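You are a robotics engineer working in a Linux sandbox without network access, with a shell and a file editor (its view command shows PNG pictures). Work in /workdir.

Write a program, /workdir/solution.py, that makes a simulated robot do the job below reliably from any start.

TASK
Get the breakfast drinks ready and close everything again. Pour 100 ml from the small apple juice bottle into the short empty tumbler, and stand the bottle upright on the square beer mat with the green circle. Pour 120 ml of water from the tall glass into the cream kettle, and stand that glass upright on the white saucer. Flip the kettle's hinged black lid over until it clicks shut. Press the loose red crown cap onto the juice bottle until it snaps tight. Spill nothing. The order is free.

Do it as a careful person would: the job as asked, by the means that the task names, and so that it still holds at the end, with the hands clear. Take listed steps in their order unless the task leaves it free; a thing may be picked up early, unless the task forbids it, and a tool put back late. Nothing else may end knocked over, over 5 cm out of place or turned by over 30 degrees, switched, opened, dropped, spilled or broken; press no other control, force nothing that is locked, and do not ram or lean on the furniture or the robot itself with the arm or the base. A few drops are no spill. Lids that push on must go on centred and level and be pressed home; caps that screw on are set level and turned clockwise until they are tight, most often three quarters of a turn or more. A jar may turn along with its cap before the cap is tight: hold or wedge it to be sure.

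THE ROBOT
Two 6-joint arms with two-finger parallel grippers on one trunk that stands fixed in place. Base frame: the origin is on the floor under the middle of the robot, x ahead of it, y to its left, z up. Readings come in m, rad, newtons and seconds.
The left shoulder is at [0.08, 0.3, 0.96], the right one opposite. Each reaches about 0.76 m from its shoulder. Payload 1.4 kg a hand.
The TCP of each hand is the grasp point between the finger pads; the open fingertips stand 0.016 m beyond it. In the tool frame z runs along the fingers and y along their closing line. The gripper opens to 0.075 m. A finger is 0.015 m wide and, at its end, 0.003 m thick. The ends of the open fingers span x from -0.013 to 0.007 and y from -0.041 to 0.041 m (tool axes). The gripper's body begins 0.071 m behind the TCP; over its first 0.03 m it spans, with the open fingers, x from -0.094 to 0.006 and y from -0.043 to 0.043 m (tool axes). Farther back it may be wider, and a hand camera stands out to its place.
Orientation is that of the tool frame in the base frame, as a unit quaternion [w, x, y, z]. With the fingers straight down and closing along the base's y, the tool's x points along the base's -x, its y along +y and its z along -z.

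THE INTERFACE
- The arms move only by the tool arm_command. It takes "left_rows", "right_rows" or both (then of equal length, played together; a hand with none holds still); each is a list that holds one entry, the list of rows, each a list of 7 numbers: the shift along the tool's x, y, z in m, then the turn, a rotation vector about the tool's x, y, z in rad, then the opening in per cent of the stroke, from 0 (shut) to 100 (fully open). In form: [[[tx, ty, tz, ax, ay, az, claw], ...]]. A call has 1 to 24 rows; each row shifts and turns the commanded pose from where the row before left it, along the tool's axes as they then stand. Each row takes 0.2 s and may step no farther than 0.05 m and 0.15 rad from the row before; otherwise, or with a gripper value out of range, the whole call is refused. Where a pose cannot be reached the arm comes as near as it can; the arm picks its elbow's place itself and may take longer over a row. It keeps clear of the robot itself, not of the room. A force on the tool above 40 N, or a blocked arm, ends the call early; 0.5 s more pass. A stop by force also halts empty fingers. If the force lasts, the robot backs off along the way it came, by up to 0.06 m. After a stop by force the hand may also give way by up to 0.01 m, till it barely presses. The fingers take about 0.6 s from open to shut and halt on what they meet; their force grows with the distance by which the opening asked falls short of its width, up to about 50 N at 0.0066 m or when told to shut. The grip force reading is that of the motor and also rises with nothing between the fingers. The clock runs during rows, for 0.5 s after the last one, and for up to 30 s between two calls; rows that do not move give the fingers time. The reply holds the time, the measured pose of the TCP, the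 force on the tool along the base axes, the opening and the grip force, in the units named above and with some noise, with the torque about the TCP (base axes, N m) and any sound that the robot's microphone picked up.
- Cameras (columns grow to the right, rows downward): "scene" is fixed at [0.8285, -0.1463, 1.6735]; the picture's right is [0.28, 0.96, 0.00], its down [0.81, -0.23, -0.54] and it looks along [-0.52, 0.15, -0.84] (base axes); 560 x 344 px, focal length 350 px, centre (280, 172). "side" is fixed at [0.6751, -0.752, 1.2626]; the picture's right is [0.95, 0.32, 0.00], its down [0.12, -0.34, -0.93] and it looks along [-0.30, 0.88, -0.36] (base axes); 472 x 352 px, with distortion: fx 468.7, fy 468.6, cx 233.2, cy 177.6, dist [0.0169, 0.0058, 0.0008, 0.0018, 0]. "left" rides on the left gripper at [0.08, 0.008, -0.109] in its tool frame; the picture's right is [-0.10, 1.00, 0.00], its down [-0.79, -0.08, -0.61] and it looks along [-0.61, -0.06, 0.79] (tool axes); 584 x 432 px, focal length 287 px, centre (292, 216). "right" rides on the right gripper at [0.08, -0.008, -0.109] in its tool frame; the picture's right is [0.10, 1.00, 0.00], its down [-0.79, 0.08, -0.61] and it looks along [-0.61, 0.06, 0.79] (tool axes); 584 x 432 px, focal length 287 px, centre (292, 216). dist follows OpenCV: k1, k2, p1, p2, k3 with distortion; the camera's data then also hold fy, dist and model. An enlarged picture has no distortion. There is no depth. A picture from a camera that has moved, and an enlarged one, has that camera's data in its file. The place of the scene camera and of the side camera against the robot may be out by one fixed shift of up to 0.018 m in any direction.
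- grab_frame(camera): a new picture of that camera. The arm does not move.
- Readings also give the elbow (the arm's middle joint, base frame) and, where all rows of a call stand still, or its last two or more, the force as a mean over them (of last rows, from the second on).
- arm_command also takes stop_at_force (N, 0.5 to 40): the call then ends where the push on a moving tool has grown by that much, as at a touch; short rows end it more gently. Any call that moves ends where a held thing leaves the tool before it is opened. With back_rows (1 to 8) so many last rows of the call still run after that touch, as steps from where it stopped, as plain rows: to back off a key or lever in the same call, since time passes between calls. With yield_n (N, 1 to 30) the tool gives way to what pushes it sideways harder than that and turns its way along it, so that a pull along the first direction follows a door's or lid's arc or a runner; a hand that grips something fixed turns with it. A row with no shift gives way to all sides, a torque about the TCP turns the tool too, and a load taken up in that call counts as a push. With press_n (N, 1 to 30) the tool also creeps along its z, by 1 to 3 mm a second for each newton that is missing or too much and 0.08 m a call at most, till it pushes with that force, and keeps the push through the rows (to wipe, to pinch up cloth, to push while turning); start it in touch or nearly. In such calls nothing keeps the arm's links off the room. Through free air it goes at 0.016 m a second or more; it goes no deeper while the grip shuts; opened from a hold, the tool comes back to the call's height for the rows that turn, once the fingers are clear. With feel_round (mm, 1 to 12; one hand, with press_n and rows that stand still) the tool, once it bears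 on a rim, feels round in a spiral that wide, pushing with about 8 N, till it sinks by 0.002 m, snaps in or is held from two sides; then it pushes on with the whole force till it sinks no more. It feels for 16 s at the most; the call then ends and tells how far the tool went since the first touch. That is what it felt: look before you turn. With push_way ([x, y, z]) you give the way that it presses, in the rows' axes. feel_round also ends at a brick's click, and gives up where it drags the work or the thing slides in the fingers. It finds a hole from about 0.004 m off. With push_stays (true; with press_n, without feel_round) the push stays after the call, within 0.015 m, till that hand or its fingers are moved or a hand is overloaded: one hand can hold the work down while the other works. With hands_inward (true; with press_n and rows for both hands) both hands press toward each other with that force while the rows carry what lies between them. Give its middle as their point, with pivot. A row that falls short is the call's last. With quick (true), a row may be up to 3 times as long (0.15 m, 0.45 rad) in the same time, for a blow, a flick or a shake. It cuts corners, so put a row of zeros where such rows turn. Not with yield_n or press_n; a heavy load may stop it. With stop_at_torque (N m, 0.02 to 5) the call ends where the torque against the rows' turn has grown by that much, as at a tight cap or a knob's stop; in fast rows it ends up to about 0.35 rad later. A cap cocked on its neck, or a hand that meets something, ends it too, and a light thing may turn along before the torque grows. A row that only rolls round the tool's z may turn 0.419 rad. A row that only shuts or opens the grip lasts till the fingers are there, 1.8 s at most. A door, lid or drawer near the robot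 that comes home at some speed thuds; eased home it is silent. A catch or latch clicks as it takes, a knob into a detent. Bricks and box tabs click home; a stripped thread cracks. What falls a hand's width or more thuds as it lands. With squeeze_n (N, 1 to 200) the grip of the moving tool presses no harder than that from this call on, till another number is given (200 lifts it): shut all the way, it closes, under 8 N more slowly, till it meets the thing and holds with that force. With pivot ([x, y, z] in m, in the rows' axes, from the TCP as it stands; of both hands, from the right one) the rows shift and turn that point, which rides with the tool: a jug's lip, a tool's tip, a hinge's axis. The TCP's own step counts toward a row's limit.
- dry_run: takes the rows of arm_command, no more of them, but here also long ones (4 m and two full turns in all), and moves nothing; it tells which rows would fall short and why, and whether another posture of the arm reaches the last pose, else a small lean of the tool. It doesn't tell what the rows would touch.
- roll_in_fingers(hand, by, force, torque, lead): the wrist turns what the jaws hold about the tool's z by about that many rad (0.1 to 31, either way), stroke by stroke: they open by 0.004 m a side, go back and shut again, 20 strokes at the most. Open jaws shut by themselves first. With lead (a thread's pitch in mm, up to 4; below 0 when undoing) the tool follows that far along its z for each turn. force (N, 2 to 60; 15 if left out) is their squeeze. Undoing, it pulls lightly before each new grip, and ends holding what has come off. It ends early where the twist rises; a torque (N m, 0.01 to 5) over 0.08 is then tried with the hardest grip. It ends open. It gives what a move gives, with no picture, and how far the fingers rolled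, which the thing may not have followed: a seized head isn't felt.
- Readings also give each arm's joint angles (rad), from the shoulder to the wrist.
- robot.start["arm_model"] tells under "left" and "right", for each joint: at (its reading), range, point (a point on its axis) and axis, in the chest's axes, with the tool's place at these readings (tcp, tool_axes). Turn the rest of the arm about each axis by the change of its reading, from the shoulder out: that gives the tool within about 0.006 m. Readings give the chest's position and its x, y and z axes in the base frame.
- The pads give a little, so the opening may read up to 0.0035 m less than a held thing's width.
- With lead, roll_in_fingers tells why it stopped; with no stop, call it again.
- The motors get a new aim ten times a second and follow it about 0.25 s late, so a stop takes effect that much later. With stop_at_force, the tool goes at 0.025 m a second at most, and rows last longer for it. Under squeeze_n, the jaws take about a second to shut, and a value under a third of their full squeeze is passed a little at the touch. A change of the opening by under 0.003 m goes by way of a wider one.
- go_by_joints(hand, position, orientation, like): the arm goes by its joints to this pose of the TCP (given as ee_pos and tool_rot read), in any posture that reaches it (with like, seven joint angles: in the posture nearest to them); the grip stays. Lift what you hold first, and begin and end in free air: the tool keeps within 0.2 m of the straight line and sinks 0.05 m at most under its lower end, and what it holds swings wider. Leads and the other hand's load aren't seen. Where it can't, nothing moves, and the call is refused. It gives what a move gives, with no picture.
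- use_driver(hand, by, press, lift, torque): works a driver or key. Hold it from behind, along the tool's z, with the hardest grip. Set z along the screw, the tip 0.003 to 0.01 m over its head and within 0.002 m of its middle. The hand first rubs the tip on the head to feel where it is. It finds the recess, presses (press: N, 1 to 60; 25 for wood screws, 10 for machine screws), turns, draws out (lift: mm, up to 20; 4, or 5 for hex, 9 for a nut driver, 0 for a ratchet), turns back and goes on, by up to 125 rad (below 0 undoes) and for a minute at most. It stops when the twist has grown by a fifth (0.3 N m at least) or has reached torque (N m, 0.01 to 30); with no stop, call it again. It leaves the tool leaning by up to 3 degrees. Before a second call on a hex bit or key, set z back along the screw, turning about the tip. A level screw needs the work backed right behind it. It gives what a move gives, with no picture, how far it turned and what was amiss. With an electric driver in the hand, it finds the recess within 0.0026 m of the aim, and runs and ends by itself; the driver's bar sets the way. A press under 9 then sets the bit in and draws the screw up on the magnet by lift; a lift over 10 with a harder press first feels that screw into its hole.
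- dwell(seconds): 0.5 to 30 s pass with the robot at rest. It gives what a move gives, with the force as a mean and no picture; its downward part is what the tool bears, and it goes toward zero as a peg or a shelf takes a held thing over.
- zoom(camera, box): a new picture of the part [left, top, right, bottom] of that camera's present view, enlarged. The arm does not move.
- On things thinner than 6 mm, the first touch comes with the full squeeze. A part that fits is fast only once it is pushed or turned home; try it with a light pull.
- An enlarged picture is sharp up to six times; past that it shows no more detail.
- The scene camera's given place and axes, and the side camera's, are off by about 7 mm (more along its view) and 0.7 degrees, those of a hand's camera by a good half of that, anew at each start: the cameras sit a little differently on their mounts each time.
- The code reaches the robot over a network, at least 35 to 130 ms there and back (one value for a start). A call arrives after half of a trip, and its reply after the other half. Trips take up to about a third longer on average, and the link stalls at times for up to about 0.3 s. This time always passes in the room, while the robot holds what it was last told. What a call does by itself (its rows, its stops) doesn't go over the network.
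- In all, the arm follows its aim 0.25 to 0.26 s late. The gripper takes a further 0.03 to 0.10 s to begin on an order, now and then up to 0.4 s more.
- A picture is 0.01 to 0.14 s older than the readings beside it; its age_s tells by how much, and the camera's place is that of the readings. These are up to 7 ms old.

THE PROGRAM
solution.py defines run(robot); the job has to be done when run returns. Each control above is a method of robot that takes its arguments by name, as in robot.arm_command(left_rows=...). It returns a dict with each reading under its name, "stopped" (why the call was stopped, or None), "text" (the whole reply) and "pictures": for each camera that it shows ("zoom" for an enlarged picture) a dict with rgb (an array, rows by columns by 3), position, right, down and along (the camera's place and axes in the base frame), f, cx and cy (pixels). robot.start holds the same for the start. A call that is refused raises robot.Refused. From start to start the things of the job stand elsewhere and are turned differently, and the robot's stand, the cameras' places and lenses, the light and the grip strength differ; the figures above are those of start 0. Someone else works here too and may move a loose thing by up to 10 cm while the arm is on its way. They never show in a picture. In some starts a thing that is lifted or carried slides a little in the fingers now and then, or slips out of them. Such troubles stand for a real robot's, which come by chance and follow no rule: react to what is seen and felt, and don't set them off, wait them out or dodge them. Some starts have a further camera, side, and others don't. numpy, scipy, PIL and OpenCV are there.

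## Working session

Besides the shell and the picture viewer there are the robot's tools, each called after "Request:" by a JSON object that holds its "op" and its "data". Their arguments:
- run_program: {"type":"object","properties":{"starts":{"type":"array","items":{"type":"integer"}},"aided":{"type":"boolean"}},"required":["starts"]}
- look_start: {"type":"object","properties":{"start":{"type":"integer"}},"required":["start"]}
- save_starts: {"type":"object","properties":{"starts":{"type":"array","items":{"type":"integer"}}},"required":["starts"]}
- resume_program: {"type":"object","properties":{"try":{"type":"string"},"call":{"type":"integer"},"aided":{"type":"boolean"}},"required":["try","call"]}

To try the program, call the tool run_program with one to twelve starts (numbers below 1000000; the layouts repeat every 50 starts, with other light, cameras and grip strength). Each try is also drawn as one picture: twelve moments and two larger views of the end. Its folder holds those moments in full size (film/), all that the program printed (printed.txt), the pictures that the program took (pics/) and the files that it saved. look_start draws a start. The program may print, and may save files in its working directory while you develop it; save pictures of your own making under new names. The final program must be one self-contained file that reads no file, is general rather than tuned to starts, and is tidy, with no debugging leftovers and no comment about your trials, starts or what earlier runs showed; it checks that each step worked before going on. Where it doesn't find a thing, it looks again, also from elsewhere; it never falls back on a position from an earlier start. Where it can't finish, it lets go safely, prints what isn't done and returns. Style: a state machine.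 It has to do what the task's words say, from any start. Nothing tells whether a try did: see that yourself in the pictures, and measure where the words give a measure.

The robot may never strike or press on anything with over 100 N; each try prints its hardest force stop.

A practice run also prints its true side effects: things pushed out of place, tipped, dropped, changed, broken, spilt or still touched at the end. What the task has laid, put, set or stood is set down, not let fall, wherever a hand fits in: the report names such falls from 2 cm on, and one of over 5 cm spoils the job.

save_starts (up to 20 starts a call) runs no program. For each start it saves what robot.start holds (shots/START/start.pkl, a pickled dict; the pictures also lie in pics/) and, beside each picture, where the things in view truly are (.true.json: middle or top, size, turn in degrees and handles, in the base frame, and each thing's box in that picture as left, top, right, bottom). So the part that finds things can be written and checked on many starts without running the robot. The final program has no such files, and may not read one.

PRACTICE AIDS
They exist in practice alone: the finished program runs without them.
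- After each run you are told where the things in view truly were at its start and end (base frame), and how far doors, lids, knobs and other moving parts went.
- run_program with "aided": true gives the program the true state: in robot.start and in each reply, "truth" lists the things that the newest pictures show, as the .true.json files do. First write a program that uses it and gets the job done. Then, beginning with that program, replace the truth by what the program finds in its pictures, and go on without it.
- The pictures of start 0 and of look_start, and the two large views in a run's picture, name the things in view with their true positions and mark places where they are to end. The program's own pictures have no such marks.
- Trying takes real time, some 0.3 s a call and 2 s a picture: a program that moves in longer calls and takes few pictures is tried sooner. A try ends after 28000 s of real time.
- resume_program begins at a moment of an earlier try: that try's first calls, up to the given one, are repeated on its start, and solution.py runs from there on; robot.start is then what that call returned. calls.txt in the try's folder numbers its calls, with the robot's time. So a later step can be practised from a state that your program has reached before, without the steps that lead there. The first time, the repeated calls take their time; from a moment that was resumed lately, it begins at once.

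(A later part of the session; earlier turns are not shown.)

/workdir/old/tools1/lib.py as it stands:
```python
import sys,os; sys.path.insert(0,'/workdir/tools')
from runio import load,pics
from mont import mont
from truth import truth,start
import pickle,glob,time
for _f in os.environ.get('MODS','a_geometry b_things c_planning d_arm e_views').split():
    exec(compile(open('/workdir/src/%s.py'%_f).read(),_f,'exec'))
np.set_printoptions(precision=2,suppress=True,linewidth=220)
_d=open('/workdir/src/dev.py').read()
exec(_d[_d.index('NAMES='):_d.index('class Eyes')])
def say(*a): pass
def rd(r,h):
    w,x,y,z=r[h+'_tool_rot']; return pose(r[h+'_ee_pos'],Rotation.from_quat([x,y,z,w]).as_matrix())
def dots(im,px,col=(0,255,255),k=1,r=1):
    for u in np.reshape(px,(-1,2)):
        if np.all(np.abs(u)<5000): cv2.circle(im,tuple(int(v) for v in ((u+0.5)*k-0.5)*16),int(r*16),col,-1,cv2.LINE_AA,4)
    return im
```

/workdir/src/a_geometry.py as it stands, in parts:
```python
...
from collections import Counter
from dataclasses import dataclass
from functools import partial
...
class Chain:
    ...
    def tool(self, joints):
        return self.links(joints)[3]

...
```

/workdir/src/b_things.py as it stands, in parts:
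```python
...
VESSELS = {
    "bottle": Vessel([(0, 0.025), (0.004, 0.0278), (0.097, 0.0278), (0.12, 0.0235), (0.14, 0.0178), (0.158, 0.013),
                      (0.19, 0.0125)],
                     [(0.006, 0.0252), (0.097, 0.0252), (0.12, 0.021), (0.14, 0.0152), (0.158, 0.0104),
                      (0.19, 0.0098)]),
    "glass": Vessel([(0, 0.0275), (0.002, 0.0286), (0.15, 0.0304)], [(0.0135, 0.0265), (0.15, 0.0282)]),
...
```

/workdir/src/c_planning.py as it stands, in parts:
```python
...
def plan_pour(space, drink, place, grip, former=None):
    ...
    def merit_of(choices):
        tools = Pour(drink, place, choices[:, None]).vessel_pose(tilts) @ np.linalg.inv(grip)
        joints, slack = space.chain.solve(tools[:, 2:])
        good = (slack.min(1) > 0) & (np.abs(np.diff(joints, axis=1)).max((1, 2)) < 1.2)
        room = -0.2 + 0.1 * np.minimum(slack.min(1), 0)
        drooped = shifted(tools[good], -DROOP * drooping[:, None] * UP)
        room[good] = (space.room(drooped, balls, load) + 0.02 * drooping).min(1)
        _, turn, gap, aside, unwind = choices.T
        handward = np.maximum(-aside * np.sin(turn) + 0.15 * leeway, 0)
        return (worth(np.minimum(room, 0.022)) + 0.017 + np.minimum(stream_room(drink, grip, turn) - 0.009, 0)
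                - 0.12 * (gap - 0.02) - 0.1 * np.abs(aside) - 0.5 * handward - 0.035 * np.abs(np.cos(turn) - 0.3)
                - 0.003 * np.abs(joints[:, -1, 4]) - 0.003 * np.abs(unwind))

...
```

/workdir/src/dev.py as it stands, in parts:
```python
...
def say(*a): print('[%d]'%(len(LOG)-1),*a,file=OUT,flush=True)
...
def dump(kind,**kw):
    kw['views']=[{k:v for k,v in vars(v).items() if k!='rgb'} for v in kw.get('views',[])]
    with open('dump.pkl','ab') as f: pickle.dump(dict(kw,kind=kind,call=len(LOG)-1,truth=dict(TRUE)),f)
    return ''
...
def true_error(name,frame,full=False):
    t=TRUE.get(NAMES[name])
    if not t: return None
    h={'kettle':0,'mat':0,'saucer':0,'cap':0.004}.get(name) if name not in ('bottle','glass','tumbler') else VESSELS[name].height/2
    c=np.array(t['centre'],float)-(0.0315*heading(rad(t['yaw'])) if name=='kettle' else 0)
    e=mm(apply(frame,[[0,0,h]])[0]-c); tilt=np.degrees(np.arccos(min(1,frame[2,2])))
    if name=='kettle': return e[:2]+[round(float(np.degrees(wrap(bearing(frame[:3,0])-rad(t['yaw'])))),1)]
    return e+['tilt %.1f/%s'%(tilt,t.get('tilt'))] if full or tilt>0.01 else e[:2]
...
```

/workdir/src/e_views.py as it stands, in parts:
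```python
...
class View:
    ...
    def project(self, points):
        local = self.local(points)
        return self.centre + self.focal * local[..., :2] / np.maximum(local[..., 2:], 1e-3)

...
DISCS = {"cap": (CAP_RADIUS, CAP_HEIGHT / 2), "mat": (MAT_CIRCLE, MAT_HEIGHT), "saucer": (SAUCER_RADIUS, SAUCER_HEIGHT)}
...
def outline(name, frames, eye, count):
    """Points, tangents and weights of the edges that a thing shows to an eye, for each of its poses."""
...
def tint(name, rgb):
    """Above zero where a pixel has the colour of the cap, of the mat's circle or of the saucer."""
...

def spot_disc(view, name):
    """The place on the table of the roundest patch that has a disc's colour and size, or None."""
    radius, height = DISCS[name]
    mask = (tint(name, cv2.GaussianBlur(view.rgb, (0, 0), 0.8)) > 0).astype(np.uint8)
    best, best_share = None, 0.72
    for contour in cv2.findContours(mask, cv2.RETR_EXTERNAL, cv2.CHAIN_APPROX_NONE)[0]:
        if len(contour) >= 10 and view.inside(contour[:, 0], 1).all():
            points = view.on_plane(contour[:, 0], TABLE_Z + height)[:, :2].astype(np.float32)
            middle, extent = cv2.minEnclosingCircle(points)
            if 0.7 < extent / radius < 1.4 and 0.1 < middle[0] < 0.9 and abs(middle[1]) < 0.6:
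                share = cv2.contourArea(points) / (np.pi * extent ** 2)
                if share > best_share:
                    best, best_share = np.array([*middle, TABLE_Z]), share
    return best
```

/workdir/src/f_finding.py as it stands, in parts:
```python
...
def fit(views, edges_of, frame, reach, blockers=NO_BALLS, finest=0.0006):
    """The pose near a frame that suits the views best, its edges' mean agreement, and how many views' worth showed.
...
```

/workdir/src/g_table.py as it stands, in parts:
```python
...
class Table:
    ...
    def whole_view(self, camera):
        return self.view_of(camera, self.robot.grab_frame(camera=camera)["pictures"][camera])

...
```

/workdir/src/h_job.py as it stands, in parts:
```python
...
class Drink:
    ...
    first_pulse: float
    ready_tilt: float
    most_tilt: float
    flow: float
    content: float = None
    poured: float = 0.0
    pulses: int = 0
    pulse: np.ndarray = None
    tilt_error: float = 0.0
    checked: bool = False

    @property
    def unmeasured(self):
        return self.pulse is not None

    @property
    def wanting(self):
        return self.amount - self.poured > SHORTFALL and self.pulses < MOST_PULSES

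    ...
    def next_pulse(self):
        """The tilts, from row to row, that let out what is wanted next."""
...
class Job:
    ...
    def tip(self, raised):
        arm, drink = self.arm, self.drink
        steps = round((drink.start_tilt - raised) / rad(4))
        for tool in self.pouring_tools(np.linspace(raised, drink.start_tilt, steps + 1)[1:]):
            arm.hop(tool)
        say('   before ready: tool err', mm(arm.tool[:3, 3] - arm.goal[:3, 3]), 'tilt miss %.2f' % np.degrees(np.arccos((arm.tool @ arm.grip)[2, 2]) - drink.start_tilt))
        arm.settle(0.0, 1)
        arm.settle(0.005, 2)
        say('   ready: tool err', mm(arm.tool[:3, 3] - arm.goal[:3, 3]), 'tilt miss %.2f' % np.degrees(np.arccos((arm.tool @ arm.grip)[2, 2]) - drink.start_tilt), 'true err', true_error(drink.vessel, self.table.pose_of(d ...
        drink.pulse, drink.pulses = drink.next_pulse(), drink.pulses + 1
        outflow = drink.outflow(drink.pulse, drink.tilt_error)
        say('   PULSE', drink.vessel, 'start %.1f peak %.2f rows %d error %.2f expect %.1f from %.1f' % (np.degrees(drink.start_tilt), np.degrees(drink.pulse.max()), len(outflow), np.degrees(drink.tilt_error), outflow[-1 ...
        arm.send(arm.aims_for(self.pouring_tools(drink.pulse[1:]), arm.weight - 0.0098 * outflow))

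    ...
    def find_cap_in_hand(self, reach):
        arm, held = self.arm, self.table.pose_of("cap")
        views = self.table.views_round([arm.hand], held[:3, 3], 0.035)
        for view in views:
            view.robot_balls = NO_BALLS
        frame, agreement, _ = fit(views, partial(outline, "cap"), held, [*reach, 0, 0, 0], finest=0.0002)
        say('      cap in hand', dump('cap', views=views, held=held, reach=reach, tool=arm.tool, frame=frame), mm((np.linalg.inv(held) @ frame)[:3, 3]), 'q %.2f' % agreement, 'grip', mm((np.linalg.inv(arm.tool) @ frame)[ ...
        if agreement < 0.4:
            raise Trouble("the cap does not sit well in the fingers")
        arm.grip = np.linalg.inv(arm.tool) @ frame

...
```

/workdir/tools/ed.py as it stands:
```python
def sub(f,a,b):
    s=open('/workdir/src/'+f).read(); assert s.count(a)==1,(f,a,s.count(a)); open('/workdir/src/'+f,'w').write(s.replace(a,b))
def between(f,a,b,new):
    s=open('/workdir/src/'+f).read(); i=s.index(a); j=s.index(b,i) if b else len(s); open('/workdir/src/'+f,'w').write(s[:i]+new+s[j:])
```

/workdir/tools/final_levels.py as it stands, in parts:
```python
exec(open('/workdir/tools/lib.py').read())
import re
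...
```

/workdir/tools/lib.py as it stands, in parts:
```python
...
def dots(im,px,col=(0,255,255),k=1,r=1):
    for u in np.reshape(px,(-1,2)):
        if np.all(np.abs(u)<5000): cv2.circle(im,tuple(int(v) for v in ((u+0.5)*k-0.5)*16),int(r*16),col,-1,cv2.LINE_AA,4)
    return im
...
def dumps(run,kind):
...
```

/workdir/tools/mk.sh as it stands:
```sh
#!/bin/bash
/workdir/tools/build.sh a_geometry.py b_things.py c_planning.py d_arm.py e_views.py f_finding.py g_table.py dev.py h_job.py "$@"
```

View /workdir/view/m.png

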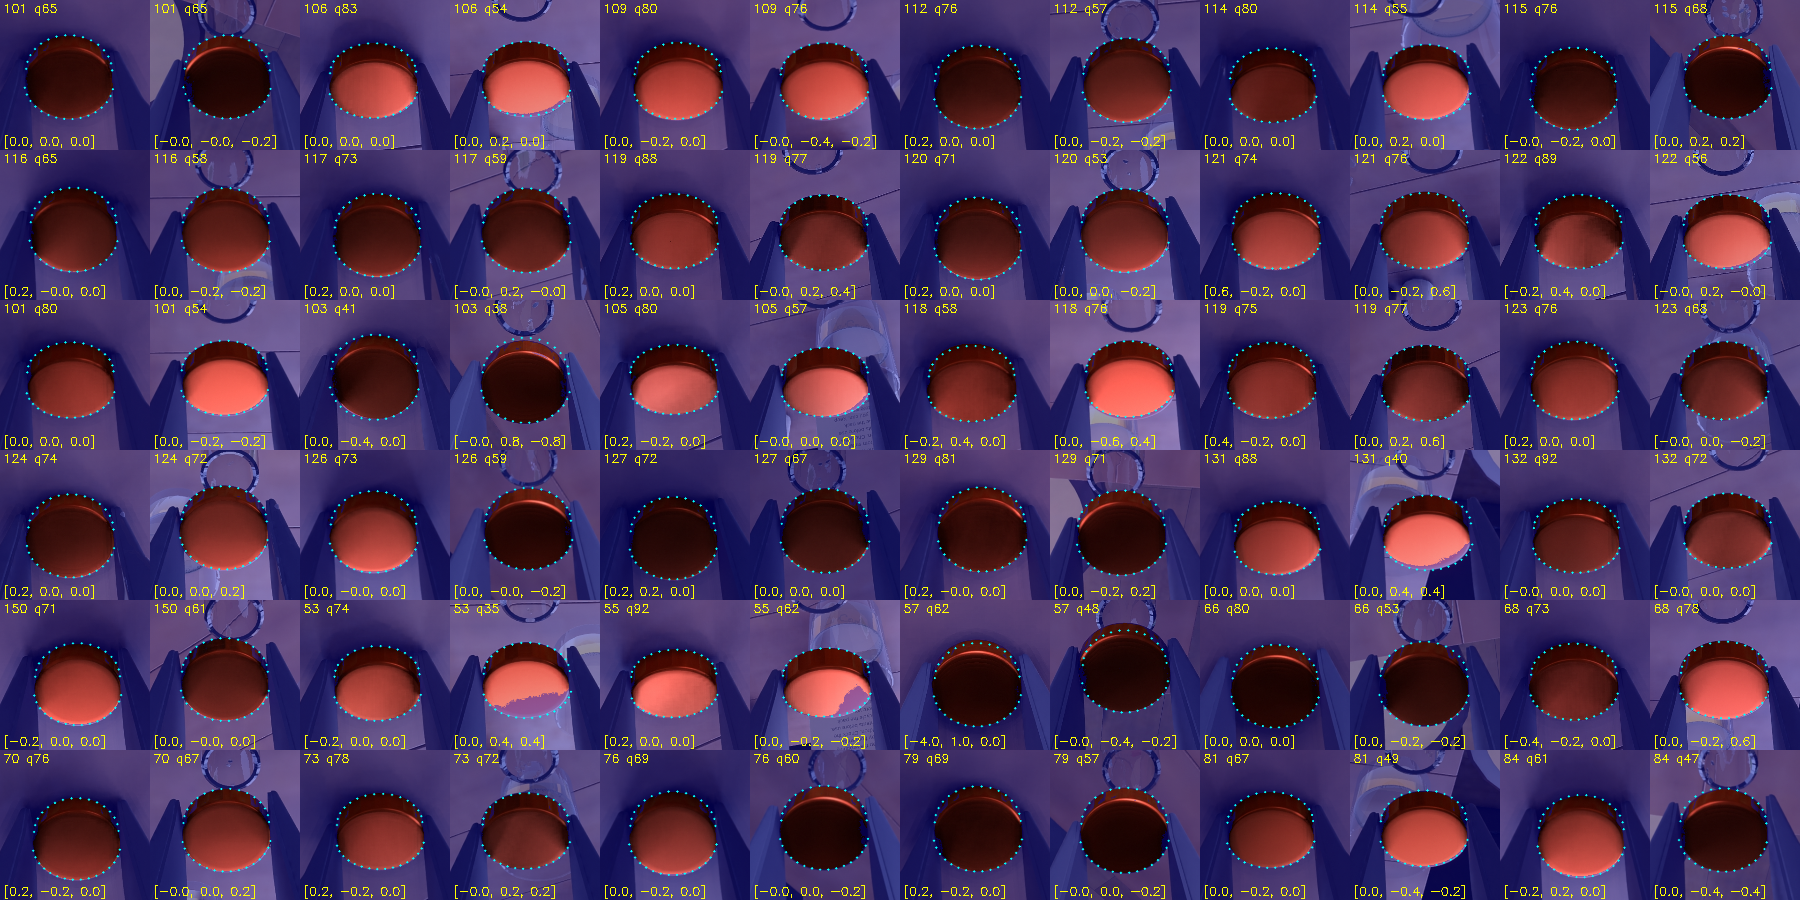

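```bash
cd /workdir; head -22 src/a_geometry.py; python3 - <<'E'
exec(open('tools/ed.py').read())
sub('e_views.py','''def spot_disc(view, name):
    """The place on the table of the roundest patch that has a disc's colour and size, or None."""
    radius, height = DISCS[name]
    mask = (tint(name, cv2.GaussianBlur(view.rgb, (0, 0), 0.8)) > 0).astype(np.uint8)
''','''def stencil(view, name):
    """A view that is white where this one has a disc's colour, and black elsewhere."""
    plain = copy(view)
    plain.rgb = np.dstack([np.uint8(255) * (tint(name, cv2.GaussianBlur(view.rgb, (0, 0), 0.8)) > 0)] * 3)
    return plain


def spot_disc(view, name):
    """The place on the table of the roundest patch that has a disc's colour and size, or None."""
    radius, height = DISCS[name]
    mask = stencil(view, name).rgb[..., 0].copy()
''')
sub('a_geometry.py','from dataclasses','from copy import copy\nfrom dataclasses')
sub('h_job.py','''        frame, agreement, _ = fit(views, partial(outline, "cap"), held,''','''        views += [stencil(view, "cap") for view in views]
        frame, agreement, _ = fit(views, partial(outline, "cap"), held,''')
sub('c_planning.py','''        _, turn, gap, aside, unwind = choices.T
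        handward''','''        way, turn, gap, aside, unwind = choices.T
        change = np.abs(np.sin((way - drink.way) / 2)) if drink.pulses else 0
        handward''')
sub('c_planning.py','''- 0.003 * np.abs(unwind))''','''- 0.003 * np.abs(unwind) - 0.015 * change)''')
sub('h_job.py','''    tilt_error: float = 0.0
''','''    tilt_error: float = 0.0
    way: float = None
''')
sub('h_job.py','''        drink.pulse, drink.pulses = drink.next_pulse(), drink.pulses + 1
''','''        drink.pulse, drink.pulses, drink.way = drink.next_pulse(), drink.pulses + 1, self.pour.way
''')
E
cat > src/exp22.py <<'E'


def _order(self): self.to_do=["survey","glass","bottle"]
Job.order_parts=_order
def own(self,tag):
    arm,T=self.arm,self.table
    if arm.held in VESSELS:
        v=T.whole_view(arm.hand); say('OWN',tag,arm.held,dump('own',views=[v],name=arm.held,tag=tag,tool=arm.tool,grip=arm.grip,first=arm.first_grip,width=arm.width,hand=arm.hand),'err',true_error(arm.held,arm.tool@arm.first_grip,True))
def wrapm(name,before=None,after=None):
    f=getattr(Job,name)
    def g(self,*a):
        if before: own(self,before)
        r=f(self,*a)
        if after: own(self,after)
        return r
    setattr(Job,name,g)
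wrapm('lift_vessel','grasped','lifted'); wrapm('pour_pulse','over','back'); wrapm('tip','raised','tipped'); wrapm('set_down','hover')
E
tools/mk.sh exp22.py
```

```text
"""Gets the breakfast drinks ready: pours juice and water, stands the vessels on their stands, shuts lid and cap.

The hands' cameras and the scene camera survey the table and are calibrated on what they see. Each pour is made in
pulses, with the level read from pictures in between. The job itself is the state machine at the end of this file.
"""

import re
from collections import Counter
from dataclasses import dataclass
from functools import partial

import cv2
import numpy as np
from scipy.spatial.transform import Rotation

# ---------------------------------------------------------------------------------------------------------------
# Poses are 4 x 4 matrices in the base frame; most helpers also take stacks of them.
# ---------------------------------------------------------------------------------------------------------------

UP = np.array([0.0, 0.0, 1.0])
TABLE_Z = 0.746
rad = np.radians
```

Request:
{"op": "run_program", "data": {"starts": [73,79,66,68,76,119,132,101], "aided": true}}

```text
start 73: the program ran to its end; ended at 328 s after 259 calls; force stops 0; side effects: none; picture: runs/060_start73/film.png
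truly, at the start (base frame, m): apple juice bottle middle [0.568, 0.011, 0.841], turned -124.0 degrees; whisky tumbler middle [0.512, 0.139, 0.79], turned 32.0 degrees; beer mat middle [0.34, 0.195, 0.747], turned 145.0 degrees; highball glass middle [0.448, -0.011, 0.821], turned -50.0 degrees; kettle middle [0.589, -0.194, 0.844], turned 171.0 degrees; left saucer middle [0.334, -0.168, 0.753], turned -100.0 degrees; kettle lid middle [0.567, -0.191, 1.002], turned to 81.8 degrees (shut 0.0, open 82.0); crown cap middle [0.35, 0.06, 0.75], turned 90.0 degrees; kettle switch middle [0.58, -0.095, 0.768], turned to 0.0 degrees (shut 0.0, open 14.0)
truly, at the end (base frame, m): apple juice bottle middle [0.342, 0.199, 0.843], turned -97.0 degrees; whisky tumbler middle [0.512, 0.139, 0.79], turned 31.0 degrees; beer mat middle [0.34, 0.195, 0.747], turned 145.0 degrees; highball glass middle [0.336, -0.166, 0.827], turned -5.0 degrees; kettle middle [0.589, -0.194, 0.844], turned 171.0 degrees; left saucer middle [0.334, -0.168, 0.753], turned -100.0 degrees; kettle lid middle [0.567, -0.191, 1.002], turned to 81.8 degrees (shut 0.0, open 82.0)
truly, parts that move: kettle lid turns from 0 (shut) to 82 (open) degrees: 81.8 at the start, 81.8 to 81.8 on the way, 81.8 at the end; kettle switch turns from 0 (shut) to 14 (open) degrees: 0 at the start, 0 to 0 on the way, 0 at the end
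All done.
Poured 97 ml of 100 ml into the tumbler.
Poured 123 ml of 120 ml into the kettle.

start 79: the program ran to its end; ended at 402 s after 311 calls; force stops 0; side effects: none; picture: runs/060_start79/film.png
truly, at the start (base frame, m): apple juice bottle middle [0.602, 0.188, 0.841], turned -169.0 degrees; whisky tumbler middle [0.553, 0.284, 0.79], turned 91.0 degrees; beer mat middle [0.402, 0.234, 0.747], turned 163.0 degrees; highball glass middle [0.62, -0.028, 0.821], turned -14.0 degrees; kettle middle [0.561, -0.178, 0.844], turned 176.0 degrees; left saucer middle [0.31, -0.232, 0.753], turned 84.0 degrees; kettle lid middle [0.539, -0.176, 1.002], turned to 81.8 degrees (shut 0.0, open 82.0); crown cap middle [0.35, 0.06, 0.75], turned 90.0 degrees; kettle switch middle [0.544, -0.079, 0.768], turned to 0.0 degrees (shut 0.0, open 14.0)
truly, at the end (base frame, m): apple juice bottle middle [0.4, 0.232, 0.843], turned 78.0 degrees; whisky tumbler middle [0.632, 0.264, 0.79], turned 92.0 degrees; beer mat middle [0.402, 0.234, 0.747], turned 163.0 degrees; highball glass middle [0.311, -0.226, 0.827], turned 64.0 degrees; kettle middle [0.561, -0.178, 0.844], turned 176.0 degrees; left saucer middle [0.31, -0.232, 0.753], turned 84.0 degrees; kettle lid middle [0.539, -0.176, 1.002], turned to 81.8 degrees (shut 0.0, open 82.0)
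truly, parts that move: kettle lid turns from 0 (shut) to 82 (open) degrees: 81.8 at the start, 81.8 to 81.8 on the way, 81.8 at the end; kettle switch turns from 0 (shut) to 14 (open) degrees: 0 at the start, 0 to 0 on the way, 0 at the end
Trouble with the bottle: no room to pour into the tumbler
All done.
Poured 97 ml of 100 ml into the tumbler.
Poured 123 ml of 120 ml into the kettle.

start 66: the program ran to its end; ended at 389 s after 285 calls; force stops 0; side effects: none; picture: runs/060_start66/film.png
truly, at the start (base frame, m): apple juice bottle middle [0.628, 0.191, 0.841], turned 27.0 degrees; whisky tumbler middle [0.582, 0.331, 0.79], turned -33.0 degrees; beer mat middle [0.354, 0.312, 0.747], turned 39.0 degrees; highball glass middle [0.432, 0.081, 0.821], turned -136.0 degrees; kettle middle [0.57, -0.066, 0.844], turned 179.0 degrees; left saucer middle [0.277, 0.003, 0.753], turned 40.0 degrees; kettle lid middle [0.548, -0.066, 1.002], turned to 81.8 degrees (shut 0.0, open 82.0); crown cap middle [0.3, 0.16, 0.75], turned 90.0 degrees; kettle switch middle [0.547, 0.031, 0.768], turned to 0.0 degrees (shut 0.0, open 14.0); table menu middle [0.77, 0.24, 0.816], turned -90.0 degrees; salt cellar middle [0.79, 0.12, 0.785], turned 90.0 degrees
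truly, at the end (base frame, m): apple juice bottle middle [0.355, 0.317, 0.843], turned -17.0 degrees; whisky tumbler middle [0.582, 0.331, 0.79], turned -32.0 degrees; beer mat middle [0.354, 0.312, 0.747], turned 39.0 degrees; highball glass middle [0.277, 0.017, 0.829], turned -120.0 degrees; kettle middle [0.57, -0.066, 0.844], turned 179.0 degrees; left saucer middle [0.277, 0.003, 0.753], turned 40.0 degrees; kettle lid middle [0.548, -0.066, 1.002], turned to 81.8 degrees (shut 0.0, open 82.0); crown cap middle [0.3, 0.16, 0.75], turned 90.0 degrees
truly, parts that move: kettle lid turns from 0 (shut) to 82 (open) degrees: 81.8 at the start, 81.8 to 81.8 on the way, 81.8 at the end; kettle switch turns from 0 (shut) to 14 (open) degrees: 0 at the start, 0 to 0 on the way, 0 at the end
All done.
Poured 100 ml of 100 ml into the tumbler.
Poured 118 ml of 120 ml into the kettle.

start 68: the program ran to its end; ended at 354 s after 270 calls; force stops 0; side effects: none; picture: runs/060_start68/film.png
truly, at the start (base frame, m): apple juice bottle middle [0.711, 0.077, 0.841], turned -147.0 degrees; whisky tumbler middle [0.739, 0.274, 0.79], turned -124.0 degrees; beer mat middle [0.453, 0.306, 0.747], turned 37.0 degrees; highball glass middle [0.474, 0.08, 0.821], turned 174.0 degrees; kettle middle [0.629, -0.091, 0.844], turned -158.0 degrees; left saucer middle [0.369, -0.196, 0.753], turned -69.0 degrees; kettle lid middle [0.609, -0.099, 1.002], turned to 81.8 degrees (shut 0.0, open 82.0); crown cap middle [0.4, 0.11, 0.75], turned 90.0 degrees; kettle switch middle [0.571, -0.01, 0.768], turned to 0.0 degrees (shut 0.0, open 14.0)
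truly, at the end (base frame, m): apple juice bottle middle [0.449, 0.305, 0.843], turned -125.0 degrees; whisky tumbler middle [0.739, 0.274, 0.79], turned -124.0 degrees; beer mat middle [0.453, 0.306, 0.747], turned 37.0 degrees; highball glass middle [0.373, -0.192, 0.827], turned -166.0 degrees; kettle middle [0.629, -0.091, 0.844], turned -158.0 degrees; left saucer middle [0.369, -0.196, 0.753], turned -69.0 degrees; kettle lid middle [0.609, -0.099, 1.002], turned to 81.8 degrees (shut 0.0, open 82.0)
truly, parts that move: kettle lid turns from 0 (shut) to 82 (open) degrees: 81.8 at the start, 81.8 to 81.8 on the way, 81.8 at the end; kettle switch turns from 0 (shut) to 14 (open) degrees: 0 at the start, 0 to 0 on the way, 0 at the end
All done.
Poured 104 ml of 100 ml into the tumbler.
Poured 133 ml of 120 ml into the kettle.

start 76: the program ran to its end; ended at 311 s after 256 calls; force stops 0; side effects: none; picture: runs/060_start76/film.png
truly, at the start (base frame, m): apple juice bottle middle [0.446, 0.134, 0.841], turned 3.0 degrees; whisky tumbler middle [0.672, 0.265, 0.79], turned 84.0 degrees; beer mat middle [0.385, 0.263, 0.747], turned 76.0 degrees; highball glass middle [0.308, -0.049, 0.821], turned -128.0 degrees; kettle middle [0.538, -0.239, 0.844], turned 176.0 degrees; left saucer middle [0.288, -0.168, 0.753], turned 92.0 degrees; kettle lid middle [0.516, -0.237, 1.002], turned to 81.8 degrees (shut 0.0, open 82.0); kettle switch middle [0.521, -0.14, 0.768], turned to 0.0 degrees (shut 0.0, open 14.0); crown cap middle [0.3, 0.06, 0.75], turned 90.0 degrees; table menu middle [0.77, 0.14, 0.816], turned -90.0 degrees
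truly, at the end (base frame, m): apple juice bottle middle [0.399, 0.257, 0.843], turned -7.0 degrees; whisky tumbler middle [0.672, 0.265, 0.79], turned 84.0 degrees; beer mat middle [0.386, 0.263, 0.747], turned 75.0 degrees; highball glass middle [0.288, -0.17, 0.827], turned -117.0 degrees; kettle middle [0.538, -0.239, 0.844], turned 176.0 degrees; left saucer middle [0.288, -0.168, 0.753], turned 92.0 degrees; kettle lid middle [0.516, -0.237, 1.002], turned to 81.8 degrees (shut 0.0, open 82.0)
truly, parts that move: kettle lid turns from 0 (shut) to 82 (open) degrees: 81.8 at the start, 81.8 to 81.8 on the way, 81.8 at the end; kettle switch turns from 0 (shut) to 14 (open) degrees: 0 at the start, 0 to 0 on the way, 0 at the end
All done.
Poured 99 ml of 100 ml into the tumbler.
Poured 119 ml of 120 ml into the kettle.

start 119: the program ran to its end; ended at 299 s after 239 calls; force stops 0; side effects: none; picture: runs/060_start119/film.png
truly, at the start (base frame, m): apple juice bottle middle [0.476, 0.159, 0.841], turned 57.0 degrees; whisky tumbler middle [0.538, 0.264, 0.79], turned -92.0 degrees; beer mat middle [0.275, 0.204, 0.747], turned -55.0 degrees; highball glass middle [0.312, -0.047, 0.821], turned 142.0 degrees; kettle middle [0.563, -0.166, 0.844], turned -14.0 degrees; left saucer middle [0.281, -0.238, 0.753], turned 167.0 degrees; kettle lid middle [0.584, -0.171, 1.002], turned to 81.8 degrees (shut 0.0, open 82.0); kettle switch middle [0.563, -0.266, 0.768], turned to 0.0 degrees (shut 0.0, open 14.0); crown cap middle [0.3, 0.06, 0.75], turned 90.0 degrees; table menu middle [0.77, 0.14, 0.816], turned -90.0 degrees
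truly, at the end (base frame, m): apple juice bottle middle [0.274, 0.205, 0.843], turned 86.0 degrees; whisky tumbler middle [0.538, 0.264, 0.79], turned -92.0 degrees; beer mat middle [0.275, 0.204, 0.747], turned -55.0 degrees; highball glass middle [0.282, -0.24, 0.827], turned 126.0 degrees; kettle middle [0.563, -0.166, 0.844], turned -14.0 degrees; left saucer middle [0.281, -0.238, 0.753], turned 167.0 degrees; kettle lid middle [0.584, -0.171, 1.002], turned to 81.8 degrees (shut 0.0, open 82.0)
truly, parts that move: kettle lid turns from 0 (shut) to 82 (open) degrees: 81.8 at the start, 81.8 to 81.8 on the way, 81.8 at the end; kettle switch turns from 0 (shut) to 14 (open) degrees: 0 at the start, 0 to 0 on the way, 0 at the end
All done.
Poured 96 ml of 100 ml into the tumbler.
Poured 122 ml of 120 ml into the kettle.

start 132: the program ran to its end; ended at 390 s after 296 calls; force stops 0; side effects: none; picture: runs/060_start132/film.png
truly, at the start (base frame, m): apple juice bottle middle [0.622, -0.028, 0.841], turned -157.0 degrees; whisky tumbler middle [0.567, 0.254, 0.79], turned 147.0 degrees; beer mat middle [0.379, 0.164, 0.747], turned 97.0 degrees; highball glass middle [0.503, 0.076, 0.821], turned -108.0 degrees; kettle middle [0.593, -0.207, 0.844], turned -78.0 degrees; left saucer middle [0.38, -0.13, 0.753], turned -155.0 degrees; kettle lid middle [0.598, -0.228, 1.002], turned to 81.8 degrees (shut 0.0, open 82.0); kettle switch middle [0.503, -0.25, 0.768], turned to 0.0 degrees (shut 0.0, open 14.0); crown cap middle [0.35, 0.06, 0.75], turned 90.0 degrees
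truly, at the end (base frame, m): apple juice bottle middle [0.385, 0.161, 0.843], turned -147.0 degrees; whisky tumbler middle [0.567, 0.254, 0.79], turned 147.0 degrees; beer mat middle [0.379, 0.164, 0.747], turned 96.0 degrees; highball glass middle [0.377, -0.13, 0.827], turned -86.0 degrees; kettle middle [0.593, -0.207, 0.844], turned -78.0 degrees; left saucer middle [0.38, -0.13, 0.753], turned -155.0 degrees; kettle lid middle [0.598, -0.228, 1.002], turned to 81.8 degrees (shut 0.0, open 82.0)
truly, parts that move: kettle lid turns from 0 (shut) to 82 (open) degrees: 81.8 at the start, 81.8 to 81.8 on the way, 81.8 at the end; kettle switch turns from 0 (shut) to 14 (open) degrees: 0 at the start, 0 to 0 on the way, 0 at the end
Trouble with the bottle: the bottle slipped in the fingers
All done.
Poured 105 ml of 100 ml into the tumbler.
Poured 120 ml of 120 ml into the kettle.

start 101: the program ran to its end; ended at 353 s after 273 calls; force stops 0; side effects: none; picture: runs/060_start101/film.png
truly, at the start (base frame, m): apple juice bottle middle [0.444, 0.188, 0.841], turned -75.0 degrees; whisky tumbler middle [0.571, 0.162, 0.79], turned 123.0 degrees; beer mat middle [0.416, 0.303, 0.747], turned -80.0 degrees; highball glass middle [0.545, 0.047, 0.821], turned -138.0 degrees; kettle middle [0.553, -0.143, 0.844], turned 23.0 degrees; left saucer middle [0.281, -0.187, 0.753], turned -2.0 degrees; kettle lid middle [0.573, -0.134, 1.002], turned to 81.8 degrees (shut 0.0, open 82.0); crown cap middle [0.3, 0.11, 0.75], turned 90.0 degrees; kettle switch middle [0.613, -0.222, 0.768], turned to 0.0 degrees (shut 0.0, open 14.0); table menu middle [0.77, 0.19, 0.816], turned -90.0 degrees
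truly, at the end (base frame, m): apple juice bottle middle [0.411, 0.303, 0.843], turned -65.0 degrees; whisky tumbler middle [0.571, 0.162, 0.79], turned 123.0 degrees; beer mat middle [0.416, 0.303, 0.747], turned -80.0 degrees; highball glass middle [0.28, -0.186, 0.827], turned 161.0 degrees; kettle middle [0.553, -0.143, 0.844], turned 23.0 degrees; left saucer middle [0.281, -0.187, 0.753], turned -2.0 degrees; kettle lid middle [0.573, -0.134, 1.002], turned to 81.8 degrees (shut 0.0, open 82.0); crown cap middle [0.3, 0.11, 0.75], turned 90.0 degrees
truly, parts that move: kettle lid turns from 0 (shut) to 82 (open) degrees: 81.8 at the start, 81.8 to 81.8 on the way, 81.8 at the end; kettle switch turns from 0 (shut) to 14 (open) degrees: 0 at the start, 0 to 0 on the way, 0 at the end
All done.
Poured 99 ml of 100 ml into the tumbler.
Poured 120 ml of 120 ml into the kettle.
```

```bash
cd /workdir; for s in 68 73 79 66; do echo == $s; grep -E "OWN .* glass|PULSE glass|POURED glass|grip glass|pour plan|blocked" runs/060_start$s/out.txt | head -24 | sed -E 's/ +/ /g; s/the arm was.*//' | cut -c1-120; done; cat > /tmp/o1.py <<'E'
exec(open('/workdir/tools/lib.py').read())
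from PIL import Image
rows=[]
for run,name in [a.split(':') for a in sys.argv[1:]]:
  row=[]
  for e in [e for e in dumps(run,'own') if e['name']==name][:6]:
    v=e['views'][0]; im=v.rgb.copy()
    dots(im,v.project(outline(name,e['tool']@e['first'],v.camera[:3,3],32)[0]),(255,0,0),r=1.5)
    im=im[:,110:470]; im=cv2.resize(im,(315,378)); cv2.putText(im,'%s %s'%(run[9:],e['tag']),(5,370),0,0.6,(255,255,0),2); row.append(im)
  rows.append(np.hstack(row))
Image.fromarray(np.vstack(rows)).save('/workdir/view/m.png')
E
OMP_NUM_THREADS=1 python3 /tmp/o1.py 060_start68:glass 060_start79:glass 060_start68:bottle
```

```text
== 68
[61] OWN grasped glass err [-2.5, 0.4, 0.0, 'tilt 0.0/0']
[67] grip glass swing 2 slide 0 q 0.69 seen 0.85 err [-0.9, -3.0, 1.0, 'tilt 2.2/0']
[68] OWN lifted glass err [-0.1, -2.2, 0.8, 'tilt 0.3/0']
[71] pour plan [21.3] way/turn [-64. 72.] [147.2, 7.2]
[73] OWN over glass err [5.5, -5.4, 0.4, 'tilt 2.1/3']
[75] REPLY arm_command stopped in row 12 (right hand): 
[78] OWN raised glass err [5.7, -4.1, -3.3, 'tilt 41.3/40']
[82] PULSE glass start 54.0 peak 79.01 rows 23 error 0.00 expect 90.0 from 195.7
[84] OWN tipped glass err [3.1, -0.8, -1.3, 'tilt 41.8/41']
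[85] REPLY arm_command stopped in row 12 (right hand): 
[87] grip glass swing -2 slide 0 q 0.36 seen 0.93 err [6.2, -1.9, 0.1, 'tilt 3.7/5']
[90] OWN back glass err [5.3, -2.2, 0.4, 'tilt 1.8/5']
[95] grip glass swing -4 slide 0 q 0.61 seen 0.88 err [1.4, 0.2, -1.8, 'tilt 6.0/5']
[97] POURED glass 74.1 (expected 90.0) error now -1.46
[100] pour plan [18.4] way/turn [-52. 71.] [150.1, 3.2]
[102] OWN over glass err [5.0, -2.2, -1.8, 'tilt 3.9/1']
[106] OWN raised glass err [6.3, -2.7, -0.0, 'tilt 43.1/41']
[113] PULSE glass start 65.3 peak 83.95 rows 15 error -1.46 expect 45.9 from 121.6
[115] OWN tipped glass err [4.6, 0.4, -0.5, 'tilt 43.4/42']
[117] grip glass swing -2 slide 0 q 0.43 seen 0.92 err [6.1, -1.2, 1.1, 'tilt 3.2/2']
[119] POURED glass 132.6 (expected 124.8) error now -1.10
[120] OWN back glass err [5.0, -1.6, 1.8, 'tilt 5.1/2']
[125] grip glass swing 0 slide 0 q 0.42 seen 0.89 err [2.5, 2.3, -0.6, 'tilt 2.0/4']
[127] OWN hover glass err [2.5, 2.3, -0.5, 'tilt 2.0/4']
== 73
[59] OWN grasped glass err [-2.5, 0.7, 0.0, 'tilt 0.0/0']
[65] grip glass swing 0 slide 0 q 0.68 seen 0.85 err [-3.4, 0.5, -0.6, 'tilt 0.4/0']
[66] OWN lifted glass err [-3.4, 0.5, -0.6, 'tilt 0.4/0']
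[69] pour plan [21.7] way/turn [105. -72.] [147.2, -3.3]
[71] OWN over glass err [-0.1, -2.4, -3.0, 'tilt 0.7/1']
[75] OWN raised glass err [-2.0, -0.4, -3.3, 'tilt 41.8/42']
[79] PULSE glass start 54.0 peak 79.01 rows 23 error 0.00 expect 90.0 from 195.7
[81] OWN tipped glass err [-1.5, -2.2, -3.9, 'tilt 42.0/42']
[83] grip glass swing -2 slide 0 q 0.52 seen 0.68 err [0.6, -1.5, -2.6, 'tilt 2.6/1']
[85] POURED glass 85.1 (expected 84.7) error now 0.04
[86] OWN back glass err [-0.6, -1.9, -2.3, 'tilt 0.6/1']
[89] pour plan [21.2] way/turn [102. -71.] [143.8, -4.4]
[91] OWN over glass err [-0.6, -2.6, -1.7, 'tilt 1.5/2']
[95] OWN raised glass err [-1.7, 0.4, -2.5, 'tilt 42.1/42']
[102] PULSE glass start 65.1 peak 82.54 rows 13 error 0.04 expect 34.9 from 110.6
[104] OWN tipped glass err [-1.5, -2.5, -2.9, 'tilt 42.6/42']
[106] grip glass swing -2 slide 0 q 0.55 seen 0.71 err [0.7, -1.6, -3.1, 'tilt 0.3/1']
[108] POURED glass 124.0 (expected 120.0) error now 0.25
[109] OWN back glass err [-0.5, -2.2, -2.6, 'tilt 1.6/1']
[114] grip glass swing 0 slide 0 q 0.67 seen 0.83 err [-2.3, -1.6, -0.2, 'tilt 2.0/2']
[116] OWN hover glass err [-2.3, -1.6, -0.2, 'tilt 2.0/2']
[169] pour plan [33.9] way/turn [-53. 72.] [50.3, 2.6]
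[189] pour plan [31.2] way/turn [-52. 73.] [57.4, 3.6]
[210] pour plan [31.2] way/turn [-52. 73.] [57.4, 3.6]
== 79
[66] OWN grasped glass err [-2.6, 1.8, -0.0, 'tilt 0.0/0']
[72] grip glass swing 0 slide 0 q 0.70 seen 0.87 err [-2.7, -0.0, 0.5, 'tilt 0.3/0']
[73] OWN lifted glass err [-2.7, -0.0, 0.5, 'tilt 0.3/0']
[76] pour plan [21.6] way/turn [118. -72.] [148.1, -3.7]
[78] OWN over glass err [-2.7, -2.6, -1.3, 'tilt 0.8/1']
[82] OWN raised glass err [-2.0, -0.3, -0.8, 'tilt 41.7/42']
[86] PULSE glass start 54.0 peak 79.01 rows 23 error 0.00 expect 90.0 from 195.7
[88] OWN tipped glass err [-1.7, -3.3, -1.5, 'tilt 42.7/43']
[90] grip glass swing 0 slide 0 q 0.68 seen 0.88 err [-3.0, -2.9, -2.7, 'tilt 1.2/1']
[93] OWN back glass err [-2.9, -2.0, -2.5, 'tilt 1.4/1']
[98] grip glass swing 0 slide 0 q 0.61 seen 0.91 err [-0.2, -5.2, 0.6, 'tilt 0.5/1']
[100] POURED glass 93.2 (expected 90.0) error now 0.29
[103] pour plan [21.6] way/turn [118. -72.] [148.1, -3.7]
[105] OWN over glass err [-3.1, 1.7, -0.2, 'tilt 0.6/3']
[109] OWN raised glass err [-3.0, 1.5, -0.3, 'tilt 41.8/42']
[116] PULSE glass start 65.7 peak 82.11 rows 12 error 0.29 expect 26.8 from 102.5
[118] OWN tipped glass err [-1.7, -2.0, -0.9, 'tilt 42.6/44']
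[120] grip glass swing -2 slide 0 q 0.66 seen 0.88 err [-2.5, -2.2, -0.3, 'tilt 3.0/4']
[123] OWN back glass err [-2.6, -2.0, -0.6, 'tilt 1.1/4']
[128] grip glass swing -2 slide 0 q 0.56 seen 0.91 err [-0.3, -5.0, 2.3, 'tilt 0.5/1']
[130] POURED glass 124.0 (expected 116.4) error now 0.73
[132] OWN hover glass err [-0.5, -5.1, 2.4, 'tilt 2.1/1']
[184] pour plan [23.0] way/turn [120. -80.] [51.5, 6.8]
[185] REPLY arm_command stopped in row 7 (right hand): 
== 66
[66] OWN grasped glass err [0.6, 0.5, -0.0, 'tilt 0.0/0']
[72] grip glass swing 0 slide 0 q 0.63 seen 0.13 err [1.3, -1.3, 0.0, 'tilt 0.1/0']
[73] OWN lifted glass err [1.3, -1.3, 0.0, 'tilt 0.1/0']
[76] pour plan [21.0] way/turn [121. -73.] [146.0, -8.9]
[79] OWN over glass err [3.2, -4.0, -5.0, 'tilt 0.9/2']
[91] OWN raised glass err [2.3, -0.9, -2.9, 'tilt 41.9/42']
[95] PULSE glass start 54.0 peak 79.07 rows 23 error 0.00 expect 90.0 from 195.1
[97] OWN tipped glass err [4.0, -4.2, -3.8, 'tilt 41.8/42']
[99] grip glass swing -2 slide 0 q 0.79 seen 0.17 err [4.2, -3.2, -5.3, 'tilt 2.5/1']
[102] OWN back glass err [2.9, -3.7, -4.7, 'tilt 0.5/1']
[108] grip glass swing 0 slide 0 q 0.40 seen 0.28 err [3.1, -7.2, 5.4, 'tilt 0.2/4']
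[113] POURED glass 82.8 (expected 90.0) error now -0.66
[116] pour plan [21.0] way/turn [121. -73.] [146.0, -8.9]
[118] OWN over glass err [-3.0, -2.4, 0.1, 'tilt 0.5/5']
[128] OWN raised glass err [-3.7, -2.0, 2.6, 'tilt 41.6/42']
[135] PULSE glass start 65.6 peak 83.04 rows 14 error -0.66 expect 37.2 from 112.3
[137] OWN tipped glass err [-4.9, -5.6, 2.3, 'tilt 42.4/43']
[139] grip glass swing -2 slide 0 q 0.77 seen 0.17 err [-3.8, -6.4, 1.5, 'tilt 2.8/7']
[142] OWN back glass err [-4.3, -6.7, 1.3, 'tilt 1.0/7']
[148] grip glass swing 2 slide 0 q 0.43 seen 0.26 err [2.8, -10.3, 6.2, 'tilt 2.4/5']
[153] POURED glass 117.8 (expected 120.0) error now -0.77
[163] OWN hover glass err [3.7, -9.1, 6.9, 'tilt 0.4/4']
[218] pour plan [33.7] way/turn [-87. 72.] [49.4, 2.0]
[238] pour plan [33.7] way/turn [-87. 72.] [49.4, 2.0]
```

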